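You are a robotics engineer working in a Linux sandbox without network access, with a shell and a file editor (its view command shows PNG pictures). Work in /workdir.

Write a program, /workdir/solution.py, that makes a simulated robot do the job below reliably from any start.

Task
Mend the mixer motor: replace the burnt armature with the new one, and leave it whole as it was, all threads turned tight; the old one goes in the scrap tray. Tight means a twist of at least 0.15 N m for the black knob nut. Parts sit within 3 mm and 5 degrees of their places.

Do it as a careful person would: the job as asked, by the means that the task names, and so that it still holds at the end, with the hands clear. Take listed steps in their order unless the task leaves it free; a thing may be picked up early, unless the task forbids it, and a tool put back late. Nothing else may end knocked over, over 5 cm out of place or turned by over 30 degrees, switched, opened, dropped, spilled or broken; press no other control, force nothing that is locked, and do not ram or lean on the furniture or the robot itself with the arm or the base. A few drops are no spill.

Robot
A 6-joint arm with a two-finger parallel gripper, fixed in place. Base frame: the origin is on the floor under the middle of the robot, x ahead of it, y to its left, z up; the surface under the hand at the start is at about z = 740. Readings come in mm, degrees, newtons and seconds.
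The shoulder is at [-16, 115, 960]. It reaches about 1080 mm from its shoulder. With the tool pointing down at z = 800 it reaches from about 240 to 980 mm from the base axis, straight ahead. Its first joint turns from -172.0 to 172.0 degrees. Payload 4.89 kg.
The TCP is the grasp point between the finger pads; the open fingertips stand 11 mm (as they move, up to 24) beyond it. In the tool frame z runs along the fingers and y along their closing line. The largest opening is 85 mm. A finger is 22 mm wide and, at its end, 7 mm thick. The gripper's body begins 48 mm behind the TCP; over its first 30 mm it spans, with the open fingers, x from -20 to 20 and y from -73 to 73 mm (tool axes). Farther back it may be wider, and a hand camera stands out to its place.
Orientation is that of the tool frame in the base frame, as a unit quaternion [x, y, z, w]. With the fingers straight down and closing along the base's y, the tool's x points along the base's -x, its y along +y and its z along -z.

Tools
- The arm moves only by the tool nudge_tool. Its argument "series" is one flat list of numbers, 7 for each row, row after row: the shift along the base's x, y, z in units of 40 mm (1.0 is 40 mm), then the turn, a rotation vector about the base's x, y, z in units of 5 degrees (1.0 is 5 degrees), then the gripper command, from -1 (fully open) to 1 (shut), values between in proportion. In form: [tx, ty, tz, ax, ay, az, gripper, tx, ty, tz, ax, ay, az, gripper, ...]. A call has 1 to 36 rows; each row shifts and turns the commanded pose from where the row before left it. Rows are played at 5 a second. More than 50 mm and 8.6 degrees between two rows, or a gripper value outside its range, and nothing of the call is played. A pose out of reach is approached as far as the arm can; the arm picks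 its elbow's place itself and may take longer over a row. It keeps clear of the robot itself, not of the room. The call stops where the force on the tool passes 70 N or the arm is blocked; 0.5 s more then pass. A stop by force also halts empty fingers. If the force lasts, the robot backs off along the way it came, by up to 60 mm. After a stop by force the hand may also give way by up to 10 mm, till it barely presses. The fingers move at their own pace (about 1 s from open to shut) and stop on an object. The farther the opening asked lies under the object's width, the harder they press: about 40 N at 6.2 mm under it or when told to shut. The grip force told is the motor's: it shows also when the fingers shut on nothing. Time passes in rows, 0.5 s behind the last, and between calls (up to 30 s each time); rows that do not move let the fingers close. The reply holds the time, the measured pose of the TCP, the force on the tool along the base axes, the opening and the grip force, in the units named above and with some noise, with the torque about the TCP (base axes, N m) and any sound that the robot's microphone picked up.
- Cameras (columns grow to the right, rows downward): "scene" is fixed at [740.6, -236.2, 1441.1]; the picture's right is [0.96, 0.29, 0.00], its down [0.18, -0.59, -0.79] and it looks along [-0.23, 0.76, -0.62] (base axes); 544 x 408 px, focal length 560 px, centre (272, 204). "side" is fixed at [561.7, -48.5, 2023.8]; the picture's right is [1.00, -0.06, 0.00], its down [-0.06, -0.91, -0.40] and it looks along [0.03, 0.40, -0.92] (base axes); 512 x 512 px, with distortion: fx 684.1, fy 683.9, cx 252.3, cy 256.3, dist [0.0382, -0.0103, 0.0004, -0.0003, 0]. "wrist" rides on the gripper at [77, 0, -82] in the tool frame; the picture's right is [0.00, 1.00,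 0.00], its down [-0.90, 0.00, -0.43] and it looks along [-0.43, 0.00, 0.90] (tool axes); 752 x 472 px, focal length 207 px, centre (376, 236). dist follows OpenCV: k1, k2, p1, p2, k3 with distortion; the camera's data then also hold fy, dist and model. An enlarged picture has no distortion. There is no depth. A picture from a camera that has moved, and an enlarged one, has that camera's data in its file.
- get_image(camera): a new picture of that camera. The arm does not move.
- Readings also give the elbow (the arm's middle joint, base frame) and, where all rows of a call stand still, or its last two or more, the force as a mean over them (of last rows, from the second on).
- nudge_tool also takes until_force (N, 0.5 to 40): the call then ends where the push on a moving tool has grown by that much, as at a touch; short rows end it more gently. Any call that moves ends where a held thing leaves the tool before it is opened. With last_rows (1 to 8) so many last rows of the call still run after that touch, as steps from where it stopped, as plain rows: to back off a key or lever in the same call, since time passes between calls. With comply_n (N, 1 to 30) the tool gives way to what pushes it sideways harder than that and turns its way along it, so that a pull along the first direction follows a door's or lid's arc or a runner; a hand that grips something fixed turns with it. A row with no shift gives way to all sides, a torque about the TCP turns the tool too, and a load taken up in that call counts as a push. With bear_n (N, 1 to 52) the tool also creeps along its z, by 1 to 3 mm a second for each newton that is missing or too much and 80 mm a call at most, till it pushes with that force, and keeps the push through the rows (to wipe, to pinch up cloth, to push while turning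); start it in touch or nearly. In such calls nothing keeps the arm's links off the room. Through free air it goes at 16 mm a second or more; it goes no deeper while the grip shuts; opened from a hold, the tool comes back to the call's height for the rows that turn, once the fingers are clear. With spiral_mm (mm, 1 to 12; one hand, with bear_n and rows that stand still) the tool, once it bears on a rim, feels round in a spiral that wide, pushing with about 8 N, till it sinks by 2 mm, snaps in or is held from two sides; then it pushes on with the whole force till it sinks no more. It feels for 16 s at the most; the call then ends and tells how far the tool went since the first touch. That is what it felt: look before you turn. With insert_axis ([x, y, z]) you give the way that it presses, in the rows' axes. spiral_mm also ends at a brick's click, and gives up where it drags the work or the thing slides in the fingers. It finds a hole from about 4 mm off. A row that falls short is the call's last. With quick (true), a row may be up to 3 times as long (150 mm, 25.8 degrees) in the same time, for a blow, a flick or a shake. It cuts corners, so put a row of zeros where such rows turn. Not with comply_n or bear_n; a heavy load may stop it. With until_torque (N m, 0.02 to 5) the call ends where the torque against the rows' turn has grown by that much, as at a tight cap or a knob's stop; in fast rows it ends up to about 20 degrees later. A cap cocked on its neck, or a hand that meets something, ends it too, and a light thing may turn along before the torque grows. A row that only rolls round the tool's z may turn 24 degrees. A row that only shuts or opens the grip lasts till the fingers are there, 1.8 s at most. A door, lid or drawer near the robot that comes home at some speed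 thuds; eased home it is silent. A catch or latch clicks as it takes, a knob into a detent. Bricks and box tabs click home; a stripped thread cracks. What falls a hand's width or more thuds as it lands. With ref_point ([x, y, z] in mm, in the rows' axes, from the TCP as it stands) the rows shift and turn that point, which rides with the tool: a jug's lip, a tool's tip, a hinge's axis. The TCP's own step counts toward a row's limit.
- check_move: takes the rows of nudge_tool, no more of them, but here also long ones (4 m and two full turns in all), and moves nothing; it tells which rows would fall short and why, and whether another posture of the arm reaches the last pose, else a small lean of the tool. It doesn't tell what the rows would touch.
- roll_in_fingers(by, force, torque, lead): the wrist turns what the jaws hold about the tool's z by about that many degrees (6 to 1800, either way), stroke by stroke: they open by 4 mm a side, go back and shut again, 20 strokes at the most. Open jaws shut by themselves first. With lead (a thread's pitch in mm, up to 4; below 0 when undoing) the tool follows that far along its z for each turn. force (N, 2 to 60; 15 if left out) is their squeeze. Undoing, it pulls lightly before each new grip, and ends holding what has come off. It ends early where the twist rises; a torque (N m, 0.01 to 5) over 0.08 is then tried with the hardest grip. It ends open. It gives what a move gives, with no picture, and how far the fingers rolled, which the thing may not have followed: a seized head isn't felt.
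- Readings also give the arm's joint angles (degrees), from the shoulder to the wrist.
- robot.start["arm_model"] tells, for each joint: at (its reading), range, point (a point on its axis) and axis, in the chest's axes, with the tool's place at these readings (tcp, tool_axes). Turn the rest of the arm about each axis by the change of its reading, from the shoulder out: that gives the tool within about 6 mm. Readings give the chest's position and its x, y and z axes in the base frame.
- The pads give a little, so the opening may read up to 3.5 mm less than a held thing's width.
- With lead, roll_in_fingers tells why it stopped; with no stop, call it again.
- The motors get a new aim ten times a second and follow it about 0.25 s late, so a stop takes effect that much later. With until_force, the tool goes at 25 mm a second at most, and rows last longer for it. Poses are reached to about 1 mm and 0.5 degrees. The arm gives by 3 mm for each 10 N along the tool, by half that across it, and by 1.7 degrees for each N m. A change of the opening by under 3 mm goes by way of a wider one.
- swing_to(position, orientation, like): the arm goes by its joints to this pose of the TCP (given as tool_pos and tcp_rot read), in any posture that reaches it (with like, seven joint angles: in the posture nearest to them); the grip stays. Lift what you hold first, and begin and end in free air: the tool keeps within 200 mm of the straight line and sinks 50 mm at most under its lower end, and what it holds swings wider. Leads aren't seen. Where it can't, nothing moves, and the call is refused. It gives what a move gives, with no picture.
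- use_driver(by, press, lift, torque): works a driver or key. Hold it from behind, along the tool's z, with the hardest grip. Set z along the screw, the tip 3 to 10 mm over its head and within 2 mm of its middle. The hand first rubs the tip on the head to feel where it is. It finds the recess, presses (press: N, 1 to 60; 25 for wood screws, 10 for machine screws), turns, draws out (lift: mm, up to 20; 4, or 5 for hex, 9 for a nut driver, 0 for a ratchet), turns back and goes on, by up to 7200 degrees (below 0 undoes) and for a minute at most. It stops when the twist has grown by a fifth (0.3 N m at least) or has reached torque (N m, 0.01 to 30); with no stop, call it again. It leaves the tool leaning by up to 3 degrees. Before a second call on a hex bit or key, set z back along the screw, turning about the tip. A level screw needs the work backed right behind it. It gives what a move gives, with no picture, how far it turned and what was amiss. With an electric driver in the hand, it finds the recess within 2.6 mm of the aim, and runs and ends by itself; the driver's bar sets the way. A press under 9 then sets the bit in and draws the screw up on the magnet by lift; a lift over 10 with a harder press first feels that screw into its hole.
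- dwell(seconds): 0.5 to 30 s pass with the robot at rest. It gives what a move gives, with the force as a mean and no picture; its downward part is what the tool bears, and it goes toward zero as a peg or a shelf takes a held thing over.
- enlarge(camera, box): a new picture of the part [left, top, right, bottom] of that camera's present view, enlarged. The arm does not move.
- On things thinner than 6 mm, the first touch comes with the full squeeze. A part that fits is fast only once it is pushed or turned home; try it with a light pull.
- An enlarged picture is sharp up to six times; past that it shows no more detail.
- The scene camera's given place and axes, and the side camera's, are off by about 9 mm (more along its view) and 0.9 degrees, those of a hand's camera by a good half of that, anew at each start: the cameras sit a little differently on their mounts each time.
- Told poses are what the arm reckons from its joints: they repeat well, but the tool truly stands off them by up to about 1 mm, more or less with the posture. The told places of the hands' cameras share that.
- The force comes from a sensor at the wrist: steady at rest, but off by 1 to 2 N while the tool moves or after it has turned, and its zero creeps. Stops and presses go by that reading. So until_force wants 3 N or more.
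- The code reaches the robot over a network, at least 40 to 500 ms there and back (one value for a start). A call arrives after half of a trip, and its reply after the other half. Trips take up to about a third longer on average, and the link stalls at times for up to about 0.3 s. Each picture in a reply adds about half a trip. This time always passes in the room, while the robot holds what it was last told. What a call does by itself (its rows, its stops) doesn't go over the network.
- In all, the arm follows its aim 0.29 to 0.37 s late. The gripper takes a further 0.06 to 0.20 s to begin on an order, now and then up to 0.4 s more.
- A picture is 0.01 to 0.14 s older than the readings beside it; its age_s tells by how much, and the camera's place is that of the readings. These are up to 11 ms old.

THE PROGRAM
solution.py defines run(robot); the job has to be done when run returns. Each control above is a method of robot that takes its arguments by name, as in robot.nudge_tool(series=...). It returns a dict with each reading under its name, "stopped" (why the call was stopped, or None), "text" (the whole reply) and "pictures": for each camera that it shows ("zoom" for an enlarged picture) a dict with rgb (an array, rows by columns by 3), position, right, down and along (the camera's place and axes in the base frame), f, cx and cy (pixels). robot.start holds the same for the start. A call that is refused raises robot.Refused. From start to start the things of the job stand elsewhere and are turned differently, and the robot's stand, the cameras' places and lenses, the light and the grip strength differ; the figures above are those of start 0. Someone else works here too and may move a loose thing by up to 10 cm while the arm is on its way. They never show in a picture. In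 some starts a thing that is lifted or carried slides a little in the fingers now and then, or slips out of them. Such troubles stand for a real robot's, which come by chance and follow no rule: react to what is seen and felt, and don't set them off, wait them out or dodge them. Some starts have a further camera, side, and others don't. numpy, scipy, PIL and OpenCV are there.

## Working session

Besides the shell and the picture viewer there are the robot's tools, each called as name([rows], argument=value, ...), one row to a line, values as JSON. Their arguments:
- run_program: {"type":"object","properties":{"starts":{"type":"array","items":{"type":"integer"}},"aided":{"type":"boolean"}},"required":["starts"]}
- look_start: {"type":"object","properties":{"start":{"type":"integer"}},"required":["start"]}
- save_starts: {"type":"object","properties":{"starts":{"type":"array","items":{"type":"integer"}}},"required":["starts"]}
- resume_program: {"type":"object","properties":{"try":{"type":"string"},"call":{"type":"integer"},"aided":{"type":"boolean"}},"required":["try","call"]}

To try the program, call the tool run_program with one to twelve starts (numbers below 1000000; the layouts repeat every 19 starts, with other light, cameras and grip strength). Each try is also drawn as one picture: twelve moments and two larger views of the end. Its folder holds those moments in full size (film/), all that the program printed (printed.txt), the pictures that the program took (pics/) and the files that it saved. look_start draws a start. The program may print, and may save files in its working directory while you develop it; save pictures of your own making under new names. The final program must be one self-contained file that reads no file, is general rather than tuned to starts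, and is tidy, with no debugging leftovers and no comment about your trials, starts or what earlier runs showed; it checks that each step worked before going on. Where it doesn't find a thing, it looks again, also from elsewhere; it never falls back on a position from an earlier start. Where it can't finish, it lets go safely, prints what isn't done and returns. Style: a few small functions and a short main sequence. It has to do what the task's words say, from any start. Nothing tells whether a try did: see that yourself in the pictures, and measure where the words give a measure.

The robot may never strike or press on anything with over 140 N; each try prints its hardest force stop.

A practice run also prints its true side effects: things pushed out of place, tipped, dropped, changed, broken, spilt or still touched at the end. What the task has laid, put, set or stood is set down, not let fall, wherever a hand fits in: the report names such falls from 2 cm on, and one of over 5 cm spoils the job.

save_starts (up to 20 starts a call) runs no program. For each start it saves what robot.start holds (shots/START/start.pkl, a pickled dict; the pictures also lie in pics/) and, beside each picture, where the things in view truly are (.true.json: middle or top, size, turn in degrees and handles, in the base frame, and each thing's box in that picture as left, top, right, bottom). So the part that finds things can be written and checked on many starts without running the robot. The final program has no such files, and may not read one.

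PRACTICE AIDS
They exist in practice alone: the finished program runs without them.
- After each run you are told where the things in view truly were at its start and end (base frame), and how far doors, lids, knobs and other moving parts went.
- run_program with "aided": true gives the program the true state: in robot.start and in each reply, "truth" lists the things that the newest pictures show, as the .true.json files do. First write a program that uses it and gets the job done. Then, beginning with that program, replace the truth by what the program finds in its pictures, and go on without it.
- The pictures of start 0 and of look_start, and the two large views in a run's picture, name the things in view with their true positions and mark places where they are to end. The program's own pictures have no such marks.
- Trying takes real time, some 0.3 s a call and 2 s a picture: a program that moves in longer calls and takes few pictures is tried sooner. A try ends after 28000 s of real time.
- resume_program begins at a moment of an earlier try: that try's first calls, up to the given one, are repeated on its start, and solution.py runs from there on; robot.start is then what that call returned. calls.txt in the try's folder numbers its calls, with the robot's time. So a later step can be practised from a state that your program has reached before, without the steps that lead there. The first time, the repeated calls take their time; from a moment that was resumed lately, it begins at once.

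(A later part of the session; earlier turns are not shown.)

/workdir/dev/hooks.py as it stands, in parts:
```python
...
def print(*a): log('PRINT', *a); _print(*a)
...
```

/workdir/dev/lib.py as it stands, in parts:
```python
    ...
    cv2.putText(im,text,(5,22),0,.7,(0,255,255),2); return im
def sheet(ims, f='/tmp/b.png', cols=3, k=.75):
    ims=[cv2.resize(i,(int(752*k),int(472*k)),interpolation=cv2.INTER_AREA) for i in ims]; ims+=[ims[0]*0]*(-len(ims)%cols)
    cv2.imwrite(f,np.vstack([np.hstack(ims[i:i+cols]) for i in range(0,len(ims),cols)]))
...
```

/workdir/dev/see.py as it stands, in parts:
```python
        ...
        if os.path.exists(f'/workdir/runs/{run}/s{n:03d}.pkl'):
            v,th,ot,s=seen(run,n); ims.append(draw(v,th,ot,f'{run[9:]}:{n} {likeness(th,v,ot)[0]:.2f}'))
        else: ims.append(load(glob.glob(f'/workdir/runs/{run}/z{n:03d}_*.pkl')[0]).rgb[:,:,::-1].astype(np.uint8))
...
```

run_program(starts=[38,39,40,41,42,43,44,45,46,47,48,49])

```text
start 38: the program ran to its end; ended at 1114 s after 217 calls; force stops 0; side effects: none; picture: runs/020_start38/film.png
truly, at the start (base frame, mm): new armature middle [781.0, 332.0, 803.0], turned -63.0 degrees; bearing bridge middle [574.0, 348.0, 837.0], turned -45.0 degrees; black knob nut middle [546.0, 376.0, 858.0], turned -45.0 degrees; black knob nut middle [602.0, 320.0, 858.0], turned -45.0 degrees; burnt armature middle [574.0, 348.0, 807.0], turned -45.0 degrees; mixer scrap top [617.0, 518.0, 744.0], turned 121.0 degrees; canopy middle [419.0, 638.0, 774.0], turned -45.0 degrees; lock nut middle [334.0, 567.0, 747.0], turned -45.0 degrees; thumb nut middle [293.0, 608.0, 752.0], turned -45.0 degrees; thumb nut middle [253.0, 648.0, 752.0], turned -45.0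 degrees; thumb nut middle [214.0, 687.0, 752.0], turned -45.0 degrees; capacitor carrier middle [316.0, 726.0, 748.0], turned -45.0 degrees; shaft cap middle [465.0, 747.0, 747.0], turned -45.0 degrees; terminal block middle [419.0, 793.0, 752.0], turned -45.0 degrees; mixer motor frame middle [574.0, 348.0, 802.0], turned -45.0 degrees; scrap tray middle [617.0, 518.0, 755.0], turned 121.0 degrees
truly, at the end (base frame, mm): new armature middle [574.0, 348.0, 807.0], turned -98.0 degrees; bearing bridge middle [574.0, 348.0, 837.0], turned -45.0 degrees; black knob nut middle [545.0, 376.0, 858.0], turned 103.0 degrees; black knob nut middle [602.0, 320.0, 858.0], turned -46.0 degrees; burnt armature middle [615.0, 509.0, 763.0], turned -60.0 degrees; mixer scrap top [617.0, 518.0, 744.0], turned 121.0 degrees; mixer motor frame middle [574.0, 348.0, 802.0], turned -45.0 degrees; scrap tray middle [617.0, 518.0, 755.0], turned 121.0 degrees; armature stand middle [781.0, 332.0, 749.0], turned -63.0 degrees; canopy middle [419.0, 638.0, 774.0], turned -45.0 degrees; lock nut middle [334.0, 567.0, 747.0], turned -45.0 degrees

start 39: the program ran to its end; ended at 1159 s after 228 calls; force stops 0; side effects: none; picture: runs/020_start39/film.png
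truly, at the start (base frame, mm): new armature middle [646.0, 436.0, 803.0], turned -42.0 degrees; bearing bridge middle [468.0, 454.0, 837.0], turned -45.0 degrees; black knob nut middle [440.0, 482.0, 858.0], turned -45.0 degrees; black knob nut middle [496.0, 426.0, 858.0], turned -45.0 degrees; burnt armature middle [468.0, 454.0, 807.0], turned -45.0 degrees; mixer scrap top [491.0, 644.0, 744.0], turned 44.0 degrees; mixer motor frame middle [468.0, 454.0, 802.0], turned -45.0 degrees; lock nut middle [228.0, 673.0, 747.0], turned -45.0 degrees; scrap tray middle [491.0, 644.0, 755.0], turned 44.0 degrees; canopy middle [313.0, 744.0, 774.0], turned -45.0 degrees; thumb nut middle [187.0, 714.0, 752.0], turned -45.0 degrees; armature stand middle [646.0, 436.0, 749.0], turned -42.0 degrees; thumb nut middle [147.0, 754.0, 752.0], turned -45.0 degrees
truly, at the end (base frame, mm): new armature middle [468.0, 454.0, 807.0], turned -88.0 degrees; bearing bridge middle [469.0, 454.0, 837.0], turned -45.0 degrees; black knob nut middle [440.0, 482.0, 858.0], turned 112.0 degrees; black knob nut middle [496.0, 425.0, 858.0], turned 143.0 degrees; burnt armature middle [495.0, 646.0, 763.0], turned 43.0 degrees; mixer scrap top [491.0, 644.0, 744.0], turned 44.0 degrees; mixer motor frame middle [468.0, 454.0, 802.0], turned -45.0 degrees; armature stand middle [646.0, 436.0, 749.0], turned -42.0 degrees; scrap tray middle [491.0, 644.0, 755.0], turned 44.0 degrees; canopy middle [313.0, 744.0, 774.0], turned -45.0 degrees; lock nut middle [228.0, 673.0, 747.0], turned -45.0 degrees

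start 40: the program ran to its end; ended at 1123 s after 240 calls; force stops 0; side effects: none; picture: runs/020_start40/film.png
truly, at the start (base frame, mm): new armature middle [726.0, 390.0, 803.0], turned -70.0 degrees; bearing bridge middle [503.0, 419.0, 837.0], turned -45.0 degrees; black knob nut middle [475.0, 447.0, 858.0], turned -45.0 degrees; black knob nut middle [532.0, 390.0, 858.0], turned -45.0 degrees; burnt armature middle [503.0, 419.0, 807.0], turned -45.0 degrees; mixer scrap top [524.0, 599.0, 744.0], turned 56.0 degrees; mixer motor frame middle [503.0, 419.0, 802.0], turned -45.0 degrees
truly, at the end (base frame, mm): new armature middle [504.0, 418.0, 807.0], turned -98.0 degrees; bearing bridge middle [504.0, 418.0, 837.0], turned -45.0 degrees; black knob nut middle [475.0, 446.0, 858.0], turned 69.0 degrees; black knob nut middle [532.0, 390.0, 858.0], turned 120.0 degrees; burnt armature middle [513.0, 600.0, 763.0], turned -125.0 degrees; mixer scrap top [524.0, 599.0, 744.0], turned 56.0 degrees; mixer motor frame middle [503.0, 418.0, 802.0], turned -45.0 degrees; scrap tray middle [524.0, 599.0, 755.0], turned 56.0 degrees; armature stand middle [726.0, 390.0, 749.0], turned -70.0 degrees; canopy middle [348.0, 709.0, 774.0], turned -45.0 degrees; lock nut middle [263.0, 638.0, 747.0], turned -45.0 degrees; leaflet middle [744.0, 663.0, 873.0], turned -43.0 degrees
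Trouble in 'mount the knob nut': the fingers did not get the knob nut

start 41: the program ran to its end; ended at 1127 s after 223 calls; force stops 0; side effects: none; picture: runs/020_start41/film.png
truly, at the start (base frame, mm): new armature middle [785.0, 433.0, 803.0], turned -49.0 degrees; bearing bridge middle [539.0, 383.0, 837.0], turned -45.0 degrees; black knob nut middle [511.0, 412.0, 858.0], turned -45.0 degrees; black knob nut middle [567.0, 355.0, 858.0], turned -45.0 degrees; burnt armature middle [539.0, 383.0, 807.0], turned -45.0 degrees; mixer scrap top [667.0, 515.0, 744.0], turned 133.0 degrees; thumb nut middle [218.0, 683.0, 752.0], turned -45.0 degrees; thumb nut middle [257.0, 643.0, 752.0], turned -45.0 degrees; thumb nut middle [178.0, 723.0, 752.0], turned -45.0 degrees; lock nut middle [298.0, 602.0, 747.0], turned -45.0 degrees
truly, at the end (base frame, mm): new armature middle [539.0, 383.0, 807.0], turned -85.0 degrees; bearing bridge middle [539.0, 382.0, 837.0], turned -45.0 degrees; black knob nut middle [510.0, 411.0, 858.0], turned 118.0 degrees; black knob nut middle [567.0, 355.0, 858.0], turned -66.0 degrees; burnt armature middle [661.0, 511.0, 763.0], turned -49.0 degrees; mixer scrap top [667.0, 515.0, 744.0], turned 133.0 degrees; mixer motor frame middle [539.0, 383.0, 802.0], turned -45.0 degrees; scrap tray middle [667.0, 515.0, 755.0], turned 133.0 degrees; armature stand middle [785.0, 433.0, 749.0], turned -49.0 degrees; canopy middle [383.0, 673.0, 774.0], turned -45.0 degrees; lock nut middle [298.0, 602.0, 747.0], turned -45.0 degrees

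start 42: the program ran to its end; ended at 1196 s after 239 calls; force stops 0; side effects: none; picture: runs/020_start42/film.png
truly, at the start (base frame, mm): new armature middle [669.0, 377.0, 803.0], turned -77.0 degrees; bearing bridge middle [468.0, 383.0, 837.0], turned -45.0 degrees; black knob nut middle [440.0, 412.0, 858.0], turned -45.0 degrees; black knob nut middle [496.0, 355.0, 858.0], turned -45.0 degrees; burnt armature middle [468.0, 383.0, 807.0], turned -45.0 degrees; mixer scrap top [498.0, 594.0, 744.0], turned -15.0 degrees
truly, at the end (base frame, mm): new armature middle [468.0, 383.0, 807.0], turned -111.0 degrees; bearing bridge middle [468.0, 383.0, 837.0], turned -45.0 degrees; black knob nut middle [440.0, 412.0, 858.0], turned 109.0 degrees; black knob nut middle [496.0, 355.0, 858.0], turned 113.0 degrees; burnt armature middle [500.0, 589.0, 763.0], turned -16.0 degrees; mixer scrap top [498.0, 594.0, 744.0], turned -14.0 degrees; mixer motor frame middle [468.0, 383.0, 802.0], turned -45.0 degrees; armature stand middle [669.0, 377.0, 749.0], turned -77.0 degrees; scrap tray middle [498.0, 594.0, 755.0], turned -14.0 degrees; canopy middle [312.0, 673.0, 774.0], turned -45.0 degrees; lock nut middle [227.0, 603.0, 747.0], turned -45.0 degrees

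start 43: the program ran to its end; ended at 1181 s after 231 calls; force stops 0; side effects: none; picture: runs/020_start43/film.png
truly, at the start (base frame, mm): new armature middle [744.0, 486.0, 803.0], turned -52.0 degrees; bearing bridge middle [468.0, 454.0, 837.0], turned -45.0 degrees; black knob nut middle [440.0, 482.0, 858.0], turned -45.0 degrees; black knob nut middle [496.0, 426.0, 858.0], turned -45.0 degrees; burnt armature middle [468.0, 454.0, 807.0], turned -45.0 degrees; mixer scrap top [565.0, 569.0, 744.0], turned 8.0 degrees; mixer motor frame middle [468.0, 454.0, 802.0], turned -45.0 degrees
truly, at the end (base frame, mm): new armature middle [468.0, 454.0, 807.0], turned -89.0 degrees; bearing bridge middle [469.0, 454.0, 837.0], turned -45.0 degrees; black knob nut middle [439.0, 482.0, 858.0], turned 104.0 degrees; black knob nut middle [496.0, 426.0, 858.0], turned 117.0 degrees; burnt armature middle [572.0, 562.0, 763.0], turned 6.0 degrees; mixer scrap top [565.0, 569.0, 744.0], turned 8.0 degrees; mixer motor frame middle [468.0, 454.0, 802.0], turned -45.0 degrees; scrap tray middle [565.0, 569.0, 755.0], turned 8.0 degrees; armature stand middle [744.0, 486.0, 749.0], turned -52.0 degrees; canopy middle [313.0, 744.0, 774.0], turned -45.0 degrees; lock nut middle [228.0, 673.0, 747.0], turned -45.0 degrees
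Trouble in 'mount the bearing bridge': the bearing bridge is no longer where it was

start 44: the program ran to its end; ended at 1143 s after 228 calls; force stops 0; side effects: none; picture: runs/020_start44/film.png
truly, at the start (base frame, mm): new armature middle [824.0, 438.0, 803.0], turned -48.0 degrees; bearing bridge middle [574.0, 419.0, 837.0], turned -45.0 degrees; black knob nut middle [546.0, 447.0, 858.0], turned -45.0 degrees; black knob nut middle [602.0, 390.0, 858.0], turned -45.0 degrees; burnt armature middle [574.0, 419.0, 807.0], turned -45.0 degrees; mixer scrap top [617.0, 595.0, 744.0], turned 34.0 degrees; mixer motor frame middle [574.0, 419.0, 802.0], turned -45.0 degrees
truly, at the end (base frame, mm): new armature middle [574.0, 418.0, 807.0], turned -81.0 degrees; bearing bridge middle [574.0, 418.0, 837.0], turned -45.0 degrees; black knob nut middle [545.0, 447.0, 858.0], turned 113.0 degrees; black knob nut middle [602.0, 390.0, 858.0], turned -67.0 degrees; burnt armature middle [623.0, 591.0, 763.0], turned -147.0 degrees; mixer scrap top [617.0, 595.0, 744.0], turned 34.0 degrees; mixer motor frame middle [574.0, 419.0, 802.0], turned -45.0 degrees; scrap tray middle [617.0, 595.0, 755.0], turned 34.0 degrees; armature stand middle [824.0, 438.0, 749.0], turned -48.0 degrees; canopy middle [419.0, 709.0, 774.0], turned -45.0 degrees; lock nut middle [334.0, 638.0, 747.0], turned -45.0 degrees

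start 45: the program ran to its end; ended at 1171 s after 220 calls; force stops 0; side effects: none; picture: runs/020_start45/film.png
truly, at the start (base frame, mm): new armature middle [823.0, 426.0, 803.0], turned -44.0 degrees; bearing bridge middle [574.0, 419.0, 837.0], turned -45.0 degrees; black knob nut middle [546.0, 447.0, 858.0], turned -45.0 degrees; black knob nut middle [602.0, 390.0, 858.0], turned -45.0 degrees; burnt armature middle [574.0, 419.0, 807.0], turned -45.0 degrees; mixer scrap top [651.0, 551.0, 744.0], turned 80.0 degrees; mixer motor frame middle [574.0, 419.0, 802.0], turned -45.0 degrees; lock nut middle [334.0, 638.0, 747.0], turned -45.0 degrees; scrap tray middle [651.0, 551.0, 755.0], turned 80.0 degrees; canopy middle [419.0, 709.0, 774.0], turned -45.0 degrees
truly, at the end (base frame, mm): new armature middle [574.0, 419.0, 807.0], turned -78.0 degrees; bearing bridge middle [574.0, 418.0, 837.0], turned -45.0 degrees; black knob nut middle [545.0, 447.0, 858.0], turned 110.0 degrees; black knob nut middle [602.0, 390.0, 858.0], turned 110.0 degrees; burnt armature middle [643.0, 548.0, 763.0], turned -102.0 degrees; mixer scrap top [652.0, 551.0, 744.0], turned 80.0 degrees; mixer motor frame middle [574.0, 419.0, 802.0], turned -45.0 degrees; scrap tray middle [652.0, 551.0, 755.0], turned 80.0 degrees; armature stand middle [823.0, 426.0, 749.0], turned -44.0 degrees; canopy middle [419.0, 709.0, 774.0], turned -45.0 degrees; lock nut middle [334.0, 638.0, 747.0], turned -45.0 degrees

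start 46: the program ran to its end; ended at 1318 s after 274 calls; force stops 0; side effects: none; picture: runs/020_start46/film.png
truly, at the start (base frame, mm): new armature middle [784.0, 617.0, 803.0], turned -46.0 degrees; bearing bridge middle [503.0, 560.0, 837.0], turned -45.0 degrees; black knob nut middle [475.0, 588.0, 858.0], turned -45.0 degrees; black knob nut middle [532.0, 532.0, 858.0], turned -45.0 degrees; burnt armature middle [503.0, 560.0, 807.0], turned -45.0 degrees; mixer scrap top [446.0, 729.0, 744.0], turned 116.0 degrees; mixer motor frame middle [503.0, 560.0, 802.0], turned -45.0 degrees; lock nut middle [263.0, 779.0, 747.0], turned -45.0 degrees
truly, at the end (base frame, mm): new armature middle [503.0, 560.0, 807.0], turned -111.0 degrees; bearing bridge middle [504.0, 560.0, 837.0], turned -45.0 degrees; black knob nut middle [475.0, 588.0, 858.0], turned -158.0 degrees; black knob nut middle [532.0, 532.0, 858.0], turned -176.0 degrees; burnt armature middle [445.0, 747.0, 763.0], turned 120.0 degrees; mixer scrap top [446.0, 729.0, 744.0], turned 116.0 degrees; mixer motor frame middle [503.0, 560.0, 802.0], turned -45.0 degrees; scrap tray middle [446.0, 729.0, 755.0], turned 116.0 degrees; armature stand middle [784.0, 617.0, 749.0], turned -46.0 degrees; canopy middle [348.0, 850.0, 774.0], turned -45.0 degrees; lock nut middle [263.0, 779.0, 747.0], turned -45.0 degrees
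Trouble in 'park the knob nut': stopped in row 20: the held thing left the tool; the commanded pose is now the measured one
Trouble in 'scrap the burnt armature': the burnt armature has slipped out
Trouble in 'mount the knob nut': the fingers did not get the knob nut

start 47: the program ran to its end; ended at 1320 s after 293 calls; force stops 0; side effects: none; picture: runs/020_start47/film.png
truly, at the start (base frame, mm): new armature middle [710.0, 444.0, 803.0], turned -37.0 degrees; bearing bridge middle [574.0, 490.0, 837.0], turned -45.0 degrees; black knob nut middle [546.0, 518.0, 858.0], turned -45.0 degrees; black knob nut middle [602.0, 461.0, 858.0], turned -45.0 degrees; burnt armature middle [574.0, 490.0, 807.0], turned -45.0 degrees; mixer scrap top [593.0, 631.0, 744.0], turned -124.0 degrees
truly, at the end (base frame, mm): new armature middle [574.0, 489.0, 807.0], turned -73.0 degrees; bearing bridge middle [574.0, 489.0, 837.0], turned -45.0 degrees; black knob nut middle [546.0, 517.0, 858.0], turned 30.0 degrees; black knob nut middle [602.0, 461.0, 858.0], turned 122.0 degrees; burnt armature middle [589.0, 640.0, 763.0], turned -123.0 degrees; mixer scrap top [593.0, 631.0, 744.0], turned -124.0 degrees; mixer motor frame middle [574.0, 489.0, 802.0], turned -45.0 degrees; armature stand middle [710.0, 444.0, 749.0], turned -37.0 degrees; scrap tray middle [593.0, 631.0, 755.0], turned -124.0 degrees; canopy middle [418.0, 779.0, 774.0], turned -45.0 degrees; lock nut middle [333.0, 709.0, 747.0], turned -45.0 degrees; leaflet middle [770.0, 782.0, 873.0], turned -35.0 degrees
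Trouble in 'park the bearing bridge': stopped in row 1: the held thing left the tool; the commanded pose is now the measured one
Trouble in 'mount the knob nut': the fingers did not get the knob nut

start 48: the program ran to its end; ended at 1115 s after 223 calls; force stops 0; side effects: none; picture: runs/020_start48/film.png
truly, at the start (base frame, mm): new armature middle [772.0, 428.0, 803.0], turned -58.0 degrees; bearing bridge middle [539.0, 454.0, 837.0], turned -45.0 degrees; black knob nut middle [511.0, 482.0, 858.0], turned -45.0 degrees; black knob nut middle [567.0, 426.0, 858.0], turned -45.0 degrees; burnt armature middle [539.0, 454.0, 807.0], turned -45.0 degrees; mixer scrap top [632.0, 601.0, 744.0], turned 28.0 degrees; lock nut middle [298.0, 673.0, 747.0], turned -45.0 degrees; thumb nut middle [257.0, 714.0, 752.0], turned -45.0 degrees; thumb nut middle [218.0, 754.0, 752.0], turned -45.0 degrees; canopy middle [383.0, 744.0, 774.0], turned -45.0 degrees; thumb nut middle [178.0, 793.0, 752.0], turned -45.0 degrees; mixer motor frame middle [539.0, 454.0, 802.0], turned -45.0 degrees; capacitor carrier middle [281.0, 832.0, 748.0], turned -45.0 degrees
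truly, at the end (base frame, mm): new armature middle [538.0, 453.0, 807.0], turned -89.0 degrees; bearing bridge middle [538.0, 453.0, 837.0], turned -45.0 degrees; black knob nut middle [510.0, 482.0, 858.0], turned 106.0 degrees; black knob nut middle [567.0, 425.0, 858.0], turned 122.0 degrees; burnt armature middle [640.0, 597.0, 763.0], turned 26.0 degrees; mixer scrap top [632.0, 601.0, 744.0], turned 28.0 degrees; mixer motor frame middle [539.0, 454.0, 802.0], turned -45.0 degrees; scrap tray middle [632.0, 601.0, 755.0], turned 28.0 degrees; armature stand middle [772.0, 428.0, 749.0], turned -58.0 degrees; canopy middle [383.0, 744.0, 774.0], turned -45.0 degrees; lock nut middle [298.0, 673.0, 747.0], turned -45.0 degrees

start 49: the program ran to its end; ended at 1202 s after 217 calls; force stops 0; side effects: none; picture: runs/020_start49/film.png
truly, at the start (base frame, mm): new armature middle [787.0, 470.0, 803.0], turned -31.0 degrees; bearing bridge middle [539.0, 454.0, 837.0], turned -45.0 degrees; black knob nut middle [511.0, 482.0, 858.0], turned -45.0 degrees; black knob nut middle [567.0, 426.0, 858.0], turned -45.0 degrees; burnt armature middle [539.0, 454.0, 807.0], turned -45.0 degrees; mixer scrap top [612.0, 600.0, 744.0], turned -87.0 degrees
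truly, at the end (base frame, mm): new armature middle [538.0, 454.0, 807.0], turned -61.0 degrees; bearing bridge middle [538.0, 453.0, 837.0], turned -45.0 degrees; black knob nut middle [510.0, 482.0, 858.0], turned 134.0 degrees; black knob nut middle [567.0, 425.0, 858.0], turned -52.0 degrees; burnt armature middle [608.0, 596.0, 763.0], turned -90.0 degrees; mixer scrap top [611.0, 600.0, 744.0], turned -87.0 degrees; mixer motor frame middle [538.0, 454.0, 802.0], turned -45.0 degrees; scrap tray middle [611.0, 600.0, 755.0], turned -87.0 degrees; armature stand middle [787.0, 470.0, 749.0], turned -31.0 degrees; canopy middle [383.0, 744.0, 774.0], turned -45.0 degrees; lock nut middle [298.0, 673.0, 747.0], turned -45.0 degrees
Trouble in 'park the knob nut': the hand can't get the knob nut to its place
Trouble in 'park the knob nut': the hand can't get the knob nut to its place
```

View /workdir/runs/020_start49/film.png

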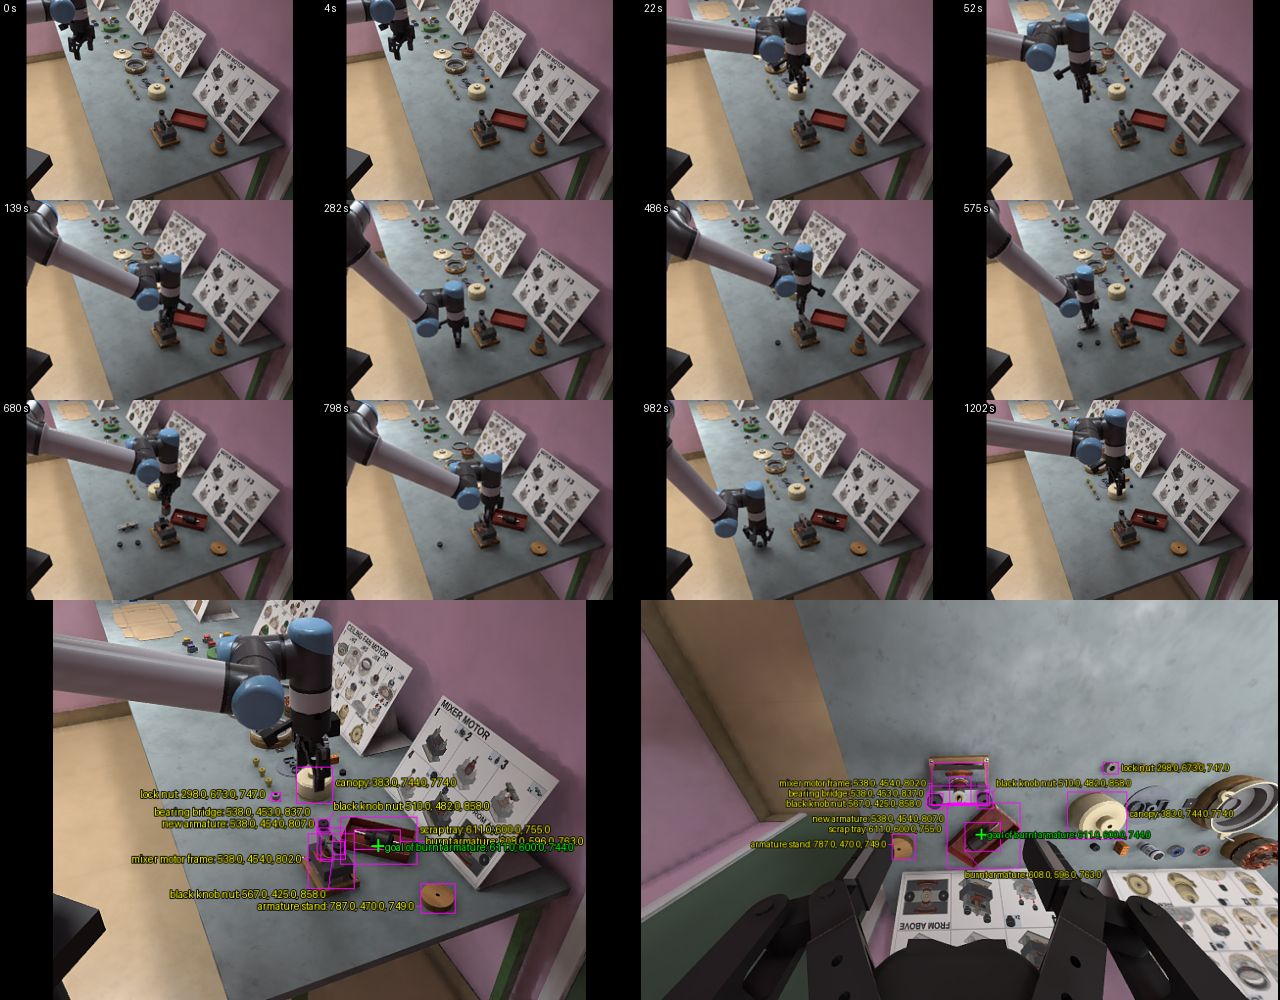

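```bash
cd /workdir; ls runs/020_start49 runs/020_start49/pics | head -30; sed -n 1,90p runs/020_start49/calls.txt | cut -c1-170
```

```text
runs/020_start49:
calls.txt
film
film.png
pics
printed.txt
solution.py

runs/020_start49/pics:
000_scene.json
000_scene.png
000_side.json
000_side.png
000_wrist.json
000_wrist.png
001_scene.json
001_scene.png
002_scene.json
002_scene.png
003_scene.json
003_scene.png
006_zoom.json
006_zoom.png
009_zoom.json
009_zoom.png
012_zoom.json
012_zoom.png
015_zoom.json
015_zoom.png
017_zoom.json
1 0.3 s get_image
2 2.7 s get_image
3 3.5 s get_image
4 10.9 s nudge_tool
5 11.2 s enlarge
6 16.2 s nudge_tool
7 16.5 s enlarge
8 21.7 s nudge_tool
9 22.0 s enlarge
10 32.2 s nudge_tool
11 32.5 s enlarge
12 36.5 s nudge_tool
13 36.9 s enlarge
14 40.7 s nudge_tool
15 41.1 s enlarge
16 45.0 s nudge_tool
17 45.3 s enlarge
18 51.6 s nudge_tool
19 52.0 s enlarge
20 56.6 s nudge_tool
21 57.0 s enlarge
22 60.0 s nudge_tool
23 61.2 s nudge_tool
24 64.3 s nudge_tool
25 65.5 s nudge_tool
26 66.7 s nudge_tool
27 68.6 s nudge_tool
28 138.6 s roll_in_fingers
29 203.2 s roll_in_fingers
30 266.4 s roll_in_fingers
31 268.3 s nudge_tool
32 273.6 s nudge_tool
33 274.1 s enlarge
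34 277.1 s nudge_tool
35 279.6 s nudge_tool
36 281.7 s nudge_tool
37 283.6 s nudge_tool
38 283.9 s enlarge
39 288.9 s nudge_tool
40 289.3 s enlarge
41 294.3 s nudge_tool
42 294.6 s enlarge
43 297.4 s nudge_tool
44 298.7 s nudge_tool
45 301.7 s nudge_tool
46 303.0 s nudge_tool
47 304.9 s nudge_tool
48 374.2 s roll_in_fingers
49 438.8 s roll_in_fingers
50 485.9 s roll_in_fingers
51 487.7 s nudge_tool
52 492.8 s nudge_tool
53 493.1 s enlarge
54 496.2 s nudge_tool
55 500.3 s nudge_tool
56 500.7 s enlarge
57 503.1 s nudge_tool
58 505.0 s nudge_tool
59 505.4 s enlarge
60 509.8 s nudge_tool
61 512.6 s nudge_tool
62 514.2 s nudge_tool
63 516.1 s nudge_tool
64 517.7 s nudge_tool
65 521.8 s nudge_tool
66 522.1 s enlarge
67 528.9 s nudge_tool
68 529.3 s enlarge
69 538.2 s nudge_tool
70 538.6 s enlarge
71 544.2 s nudge_tool
72 544.5 s enlarge
73 547.8 s nudge_tool
74 549.0 s nudge_tool
75 550.2 s nudge_tool
76 551.5 s nudge_tool
77 554.5 s nudge_tool
78 555.8 s nudge_tool
79 557.0 s nudge_tool
80 558.3 s nudge_tool
81 559.5 s nudge_tool
82 561.3 s nudge_tool
83 564.4 s nudge_tool
84 568.5 s nudge_tool
85 568.8 s enlarge
86 571.9 s nudge_tool
87 574.5 s nudge_tool
88 576.1 s nudge_tool
89 578.0 s nudge_tool
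90 578.4 s enlarge
```

```bash
cd /workdir && cat > dev/pic.py <<'EOF'
"""pic.py RUN:call,call ... : the program's own pictures by call number (plain runs)"""
import sys,glob,cv2,numpy as np
ims=[]
for a in sys.argv[1:]:
    run,ns=a.split(':'); calls=[int(l.split()[0]) for l in open(f'/workdir/runs/{run}/calls.txt') if 'enlarge' in l]
    fs=sorted(glob.glob(f'/workdir/runs/{run}/pics/*_zoom.png'),key=lambda f:int(f.split('/')[-1].split('_')[0])); m=dict(zip(calls,fs))
    if '-' in ns: lo,hi=map(int,ns.split('-')); ns=[c for c in m if lo<=c<=hi]
    else: ns=map(int,ns.split(','))
    for n in ns:
        im=cv2.resize(cv2.imread(m[n]),(376,236),interpolation=cv2.INTER_AREA); cv2.putText(im,f'{run[9:]}:{n}',(4,16),0,.5,(0,255,255),1); ims.append(im)
    print(run,len(calls),len(fs))
ims+=[ims[0]*0]*(-len(ims)%4); cv2.imwrite('/tmp/b.png',np.vstack([np.hstack(ims[i:i+4]) for i in range(0,len(ims),4)]))
EOF
python dev/pic.py 020_start49:33,53,59,66 020_start46:100-150
```

```text
020_start49 46 46
020_start46 77 77
```

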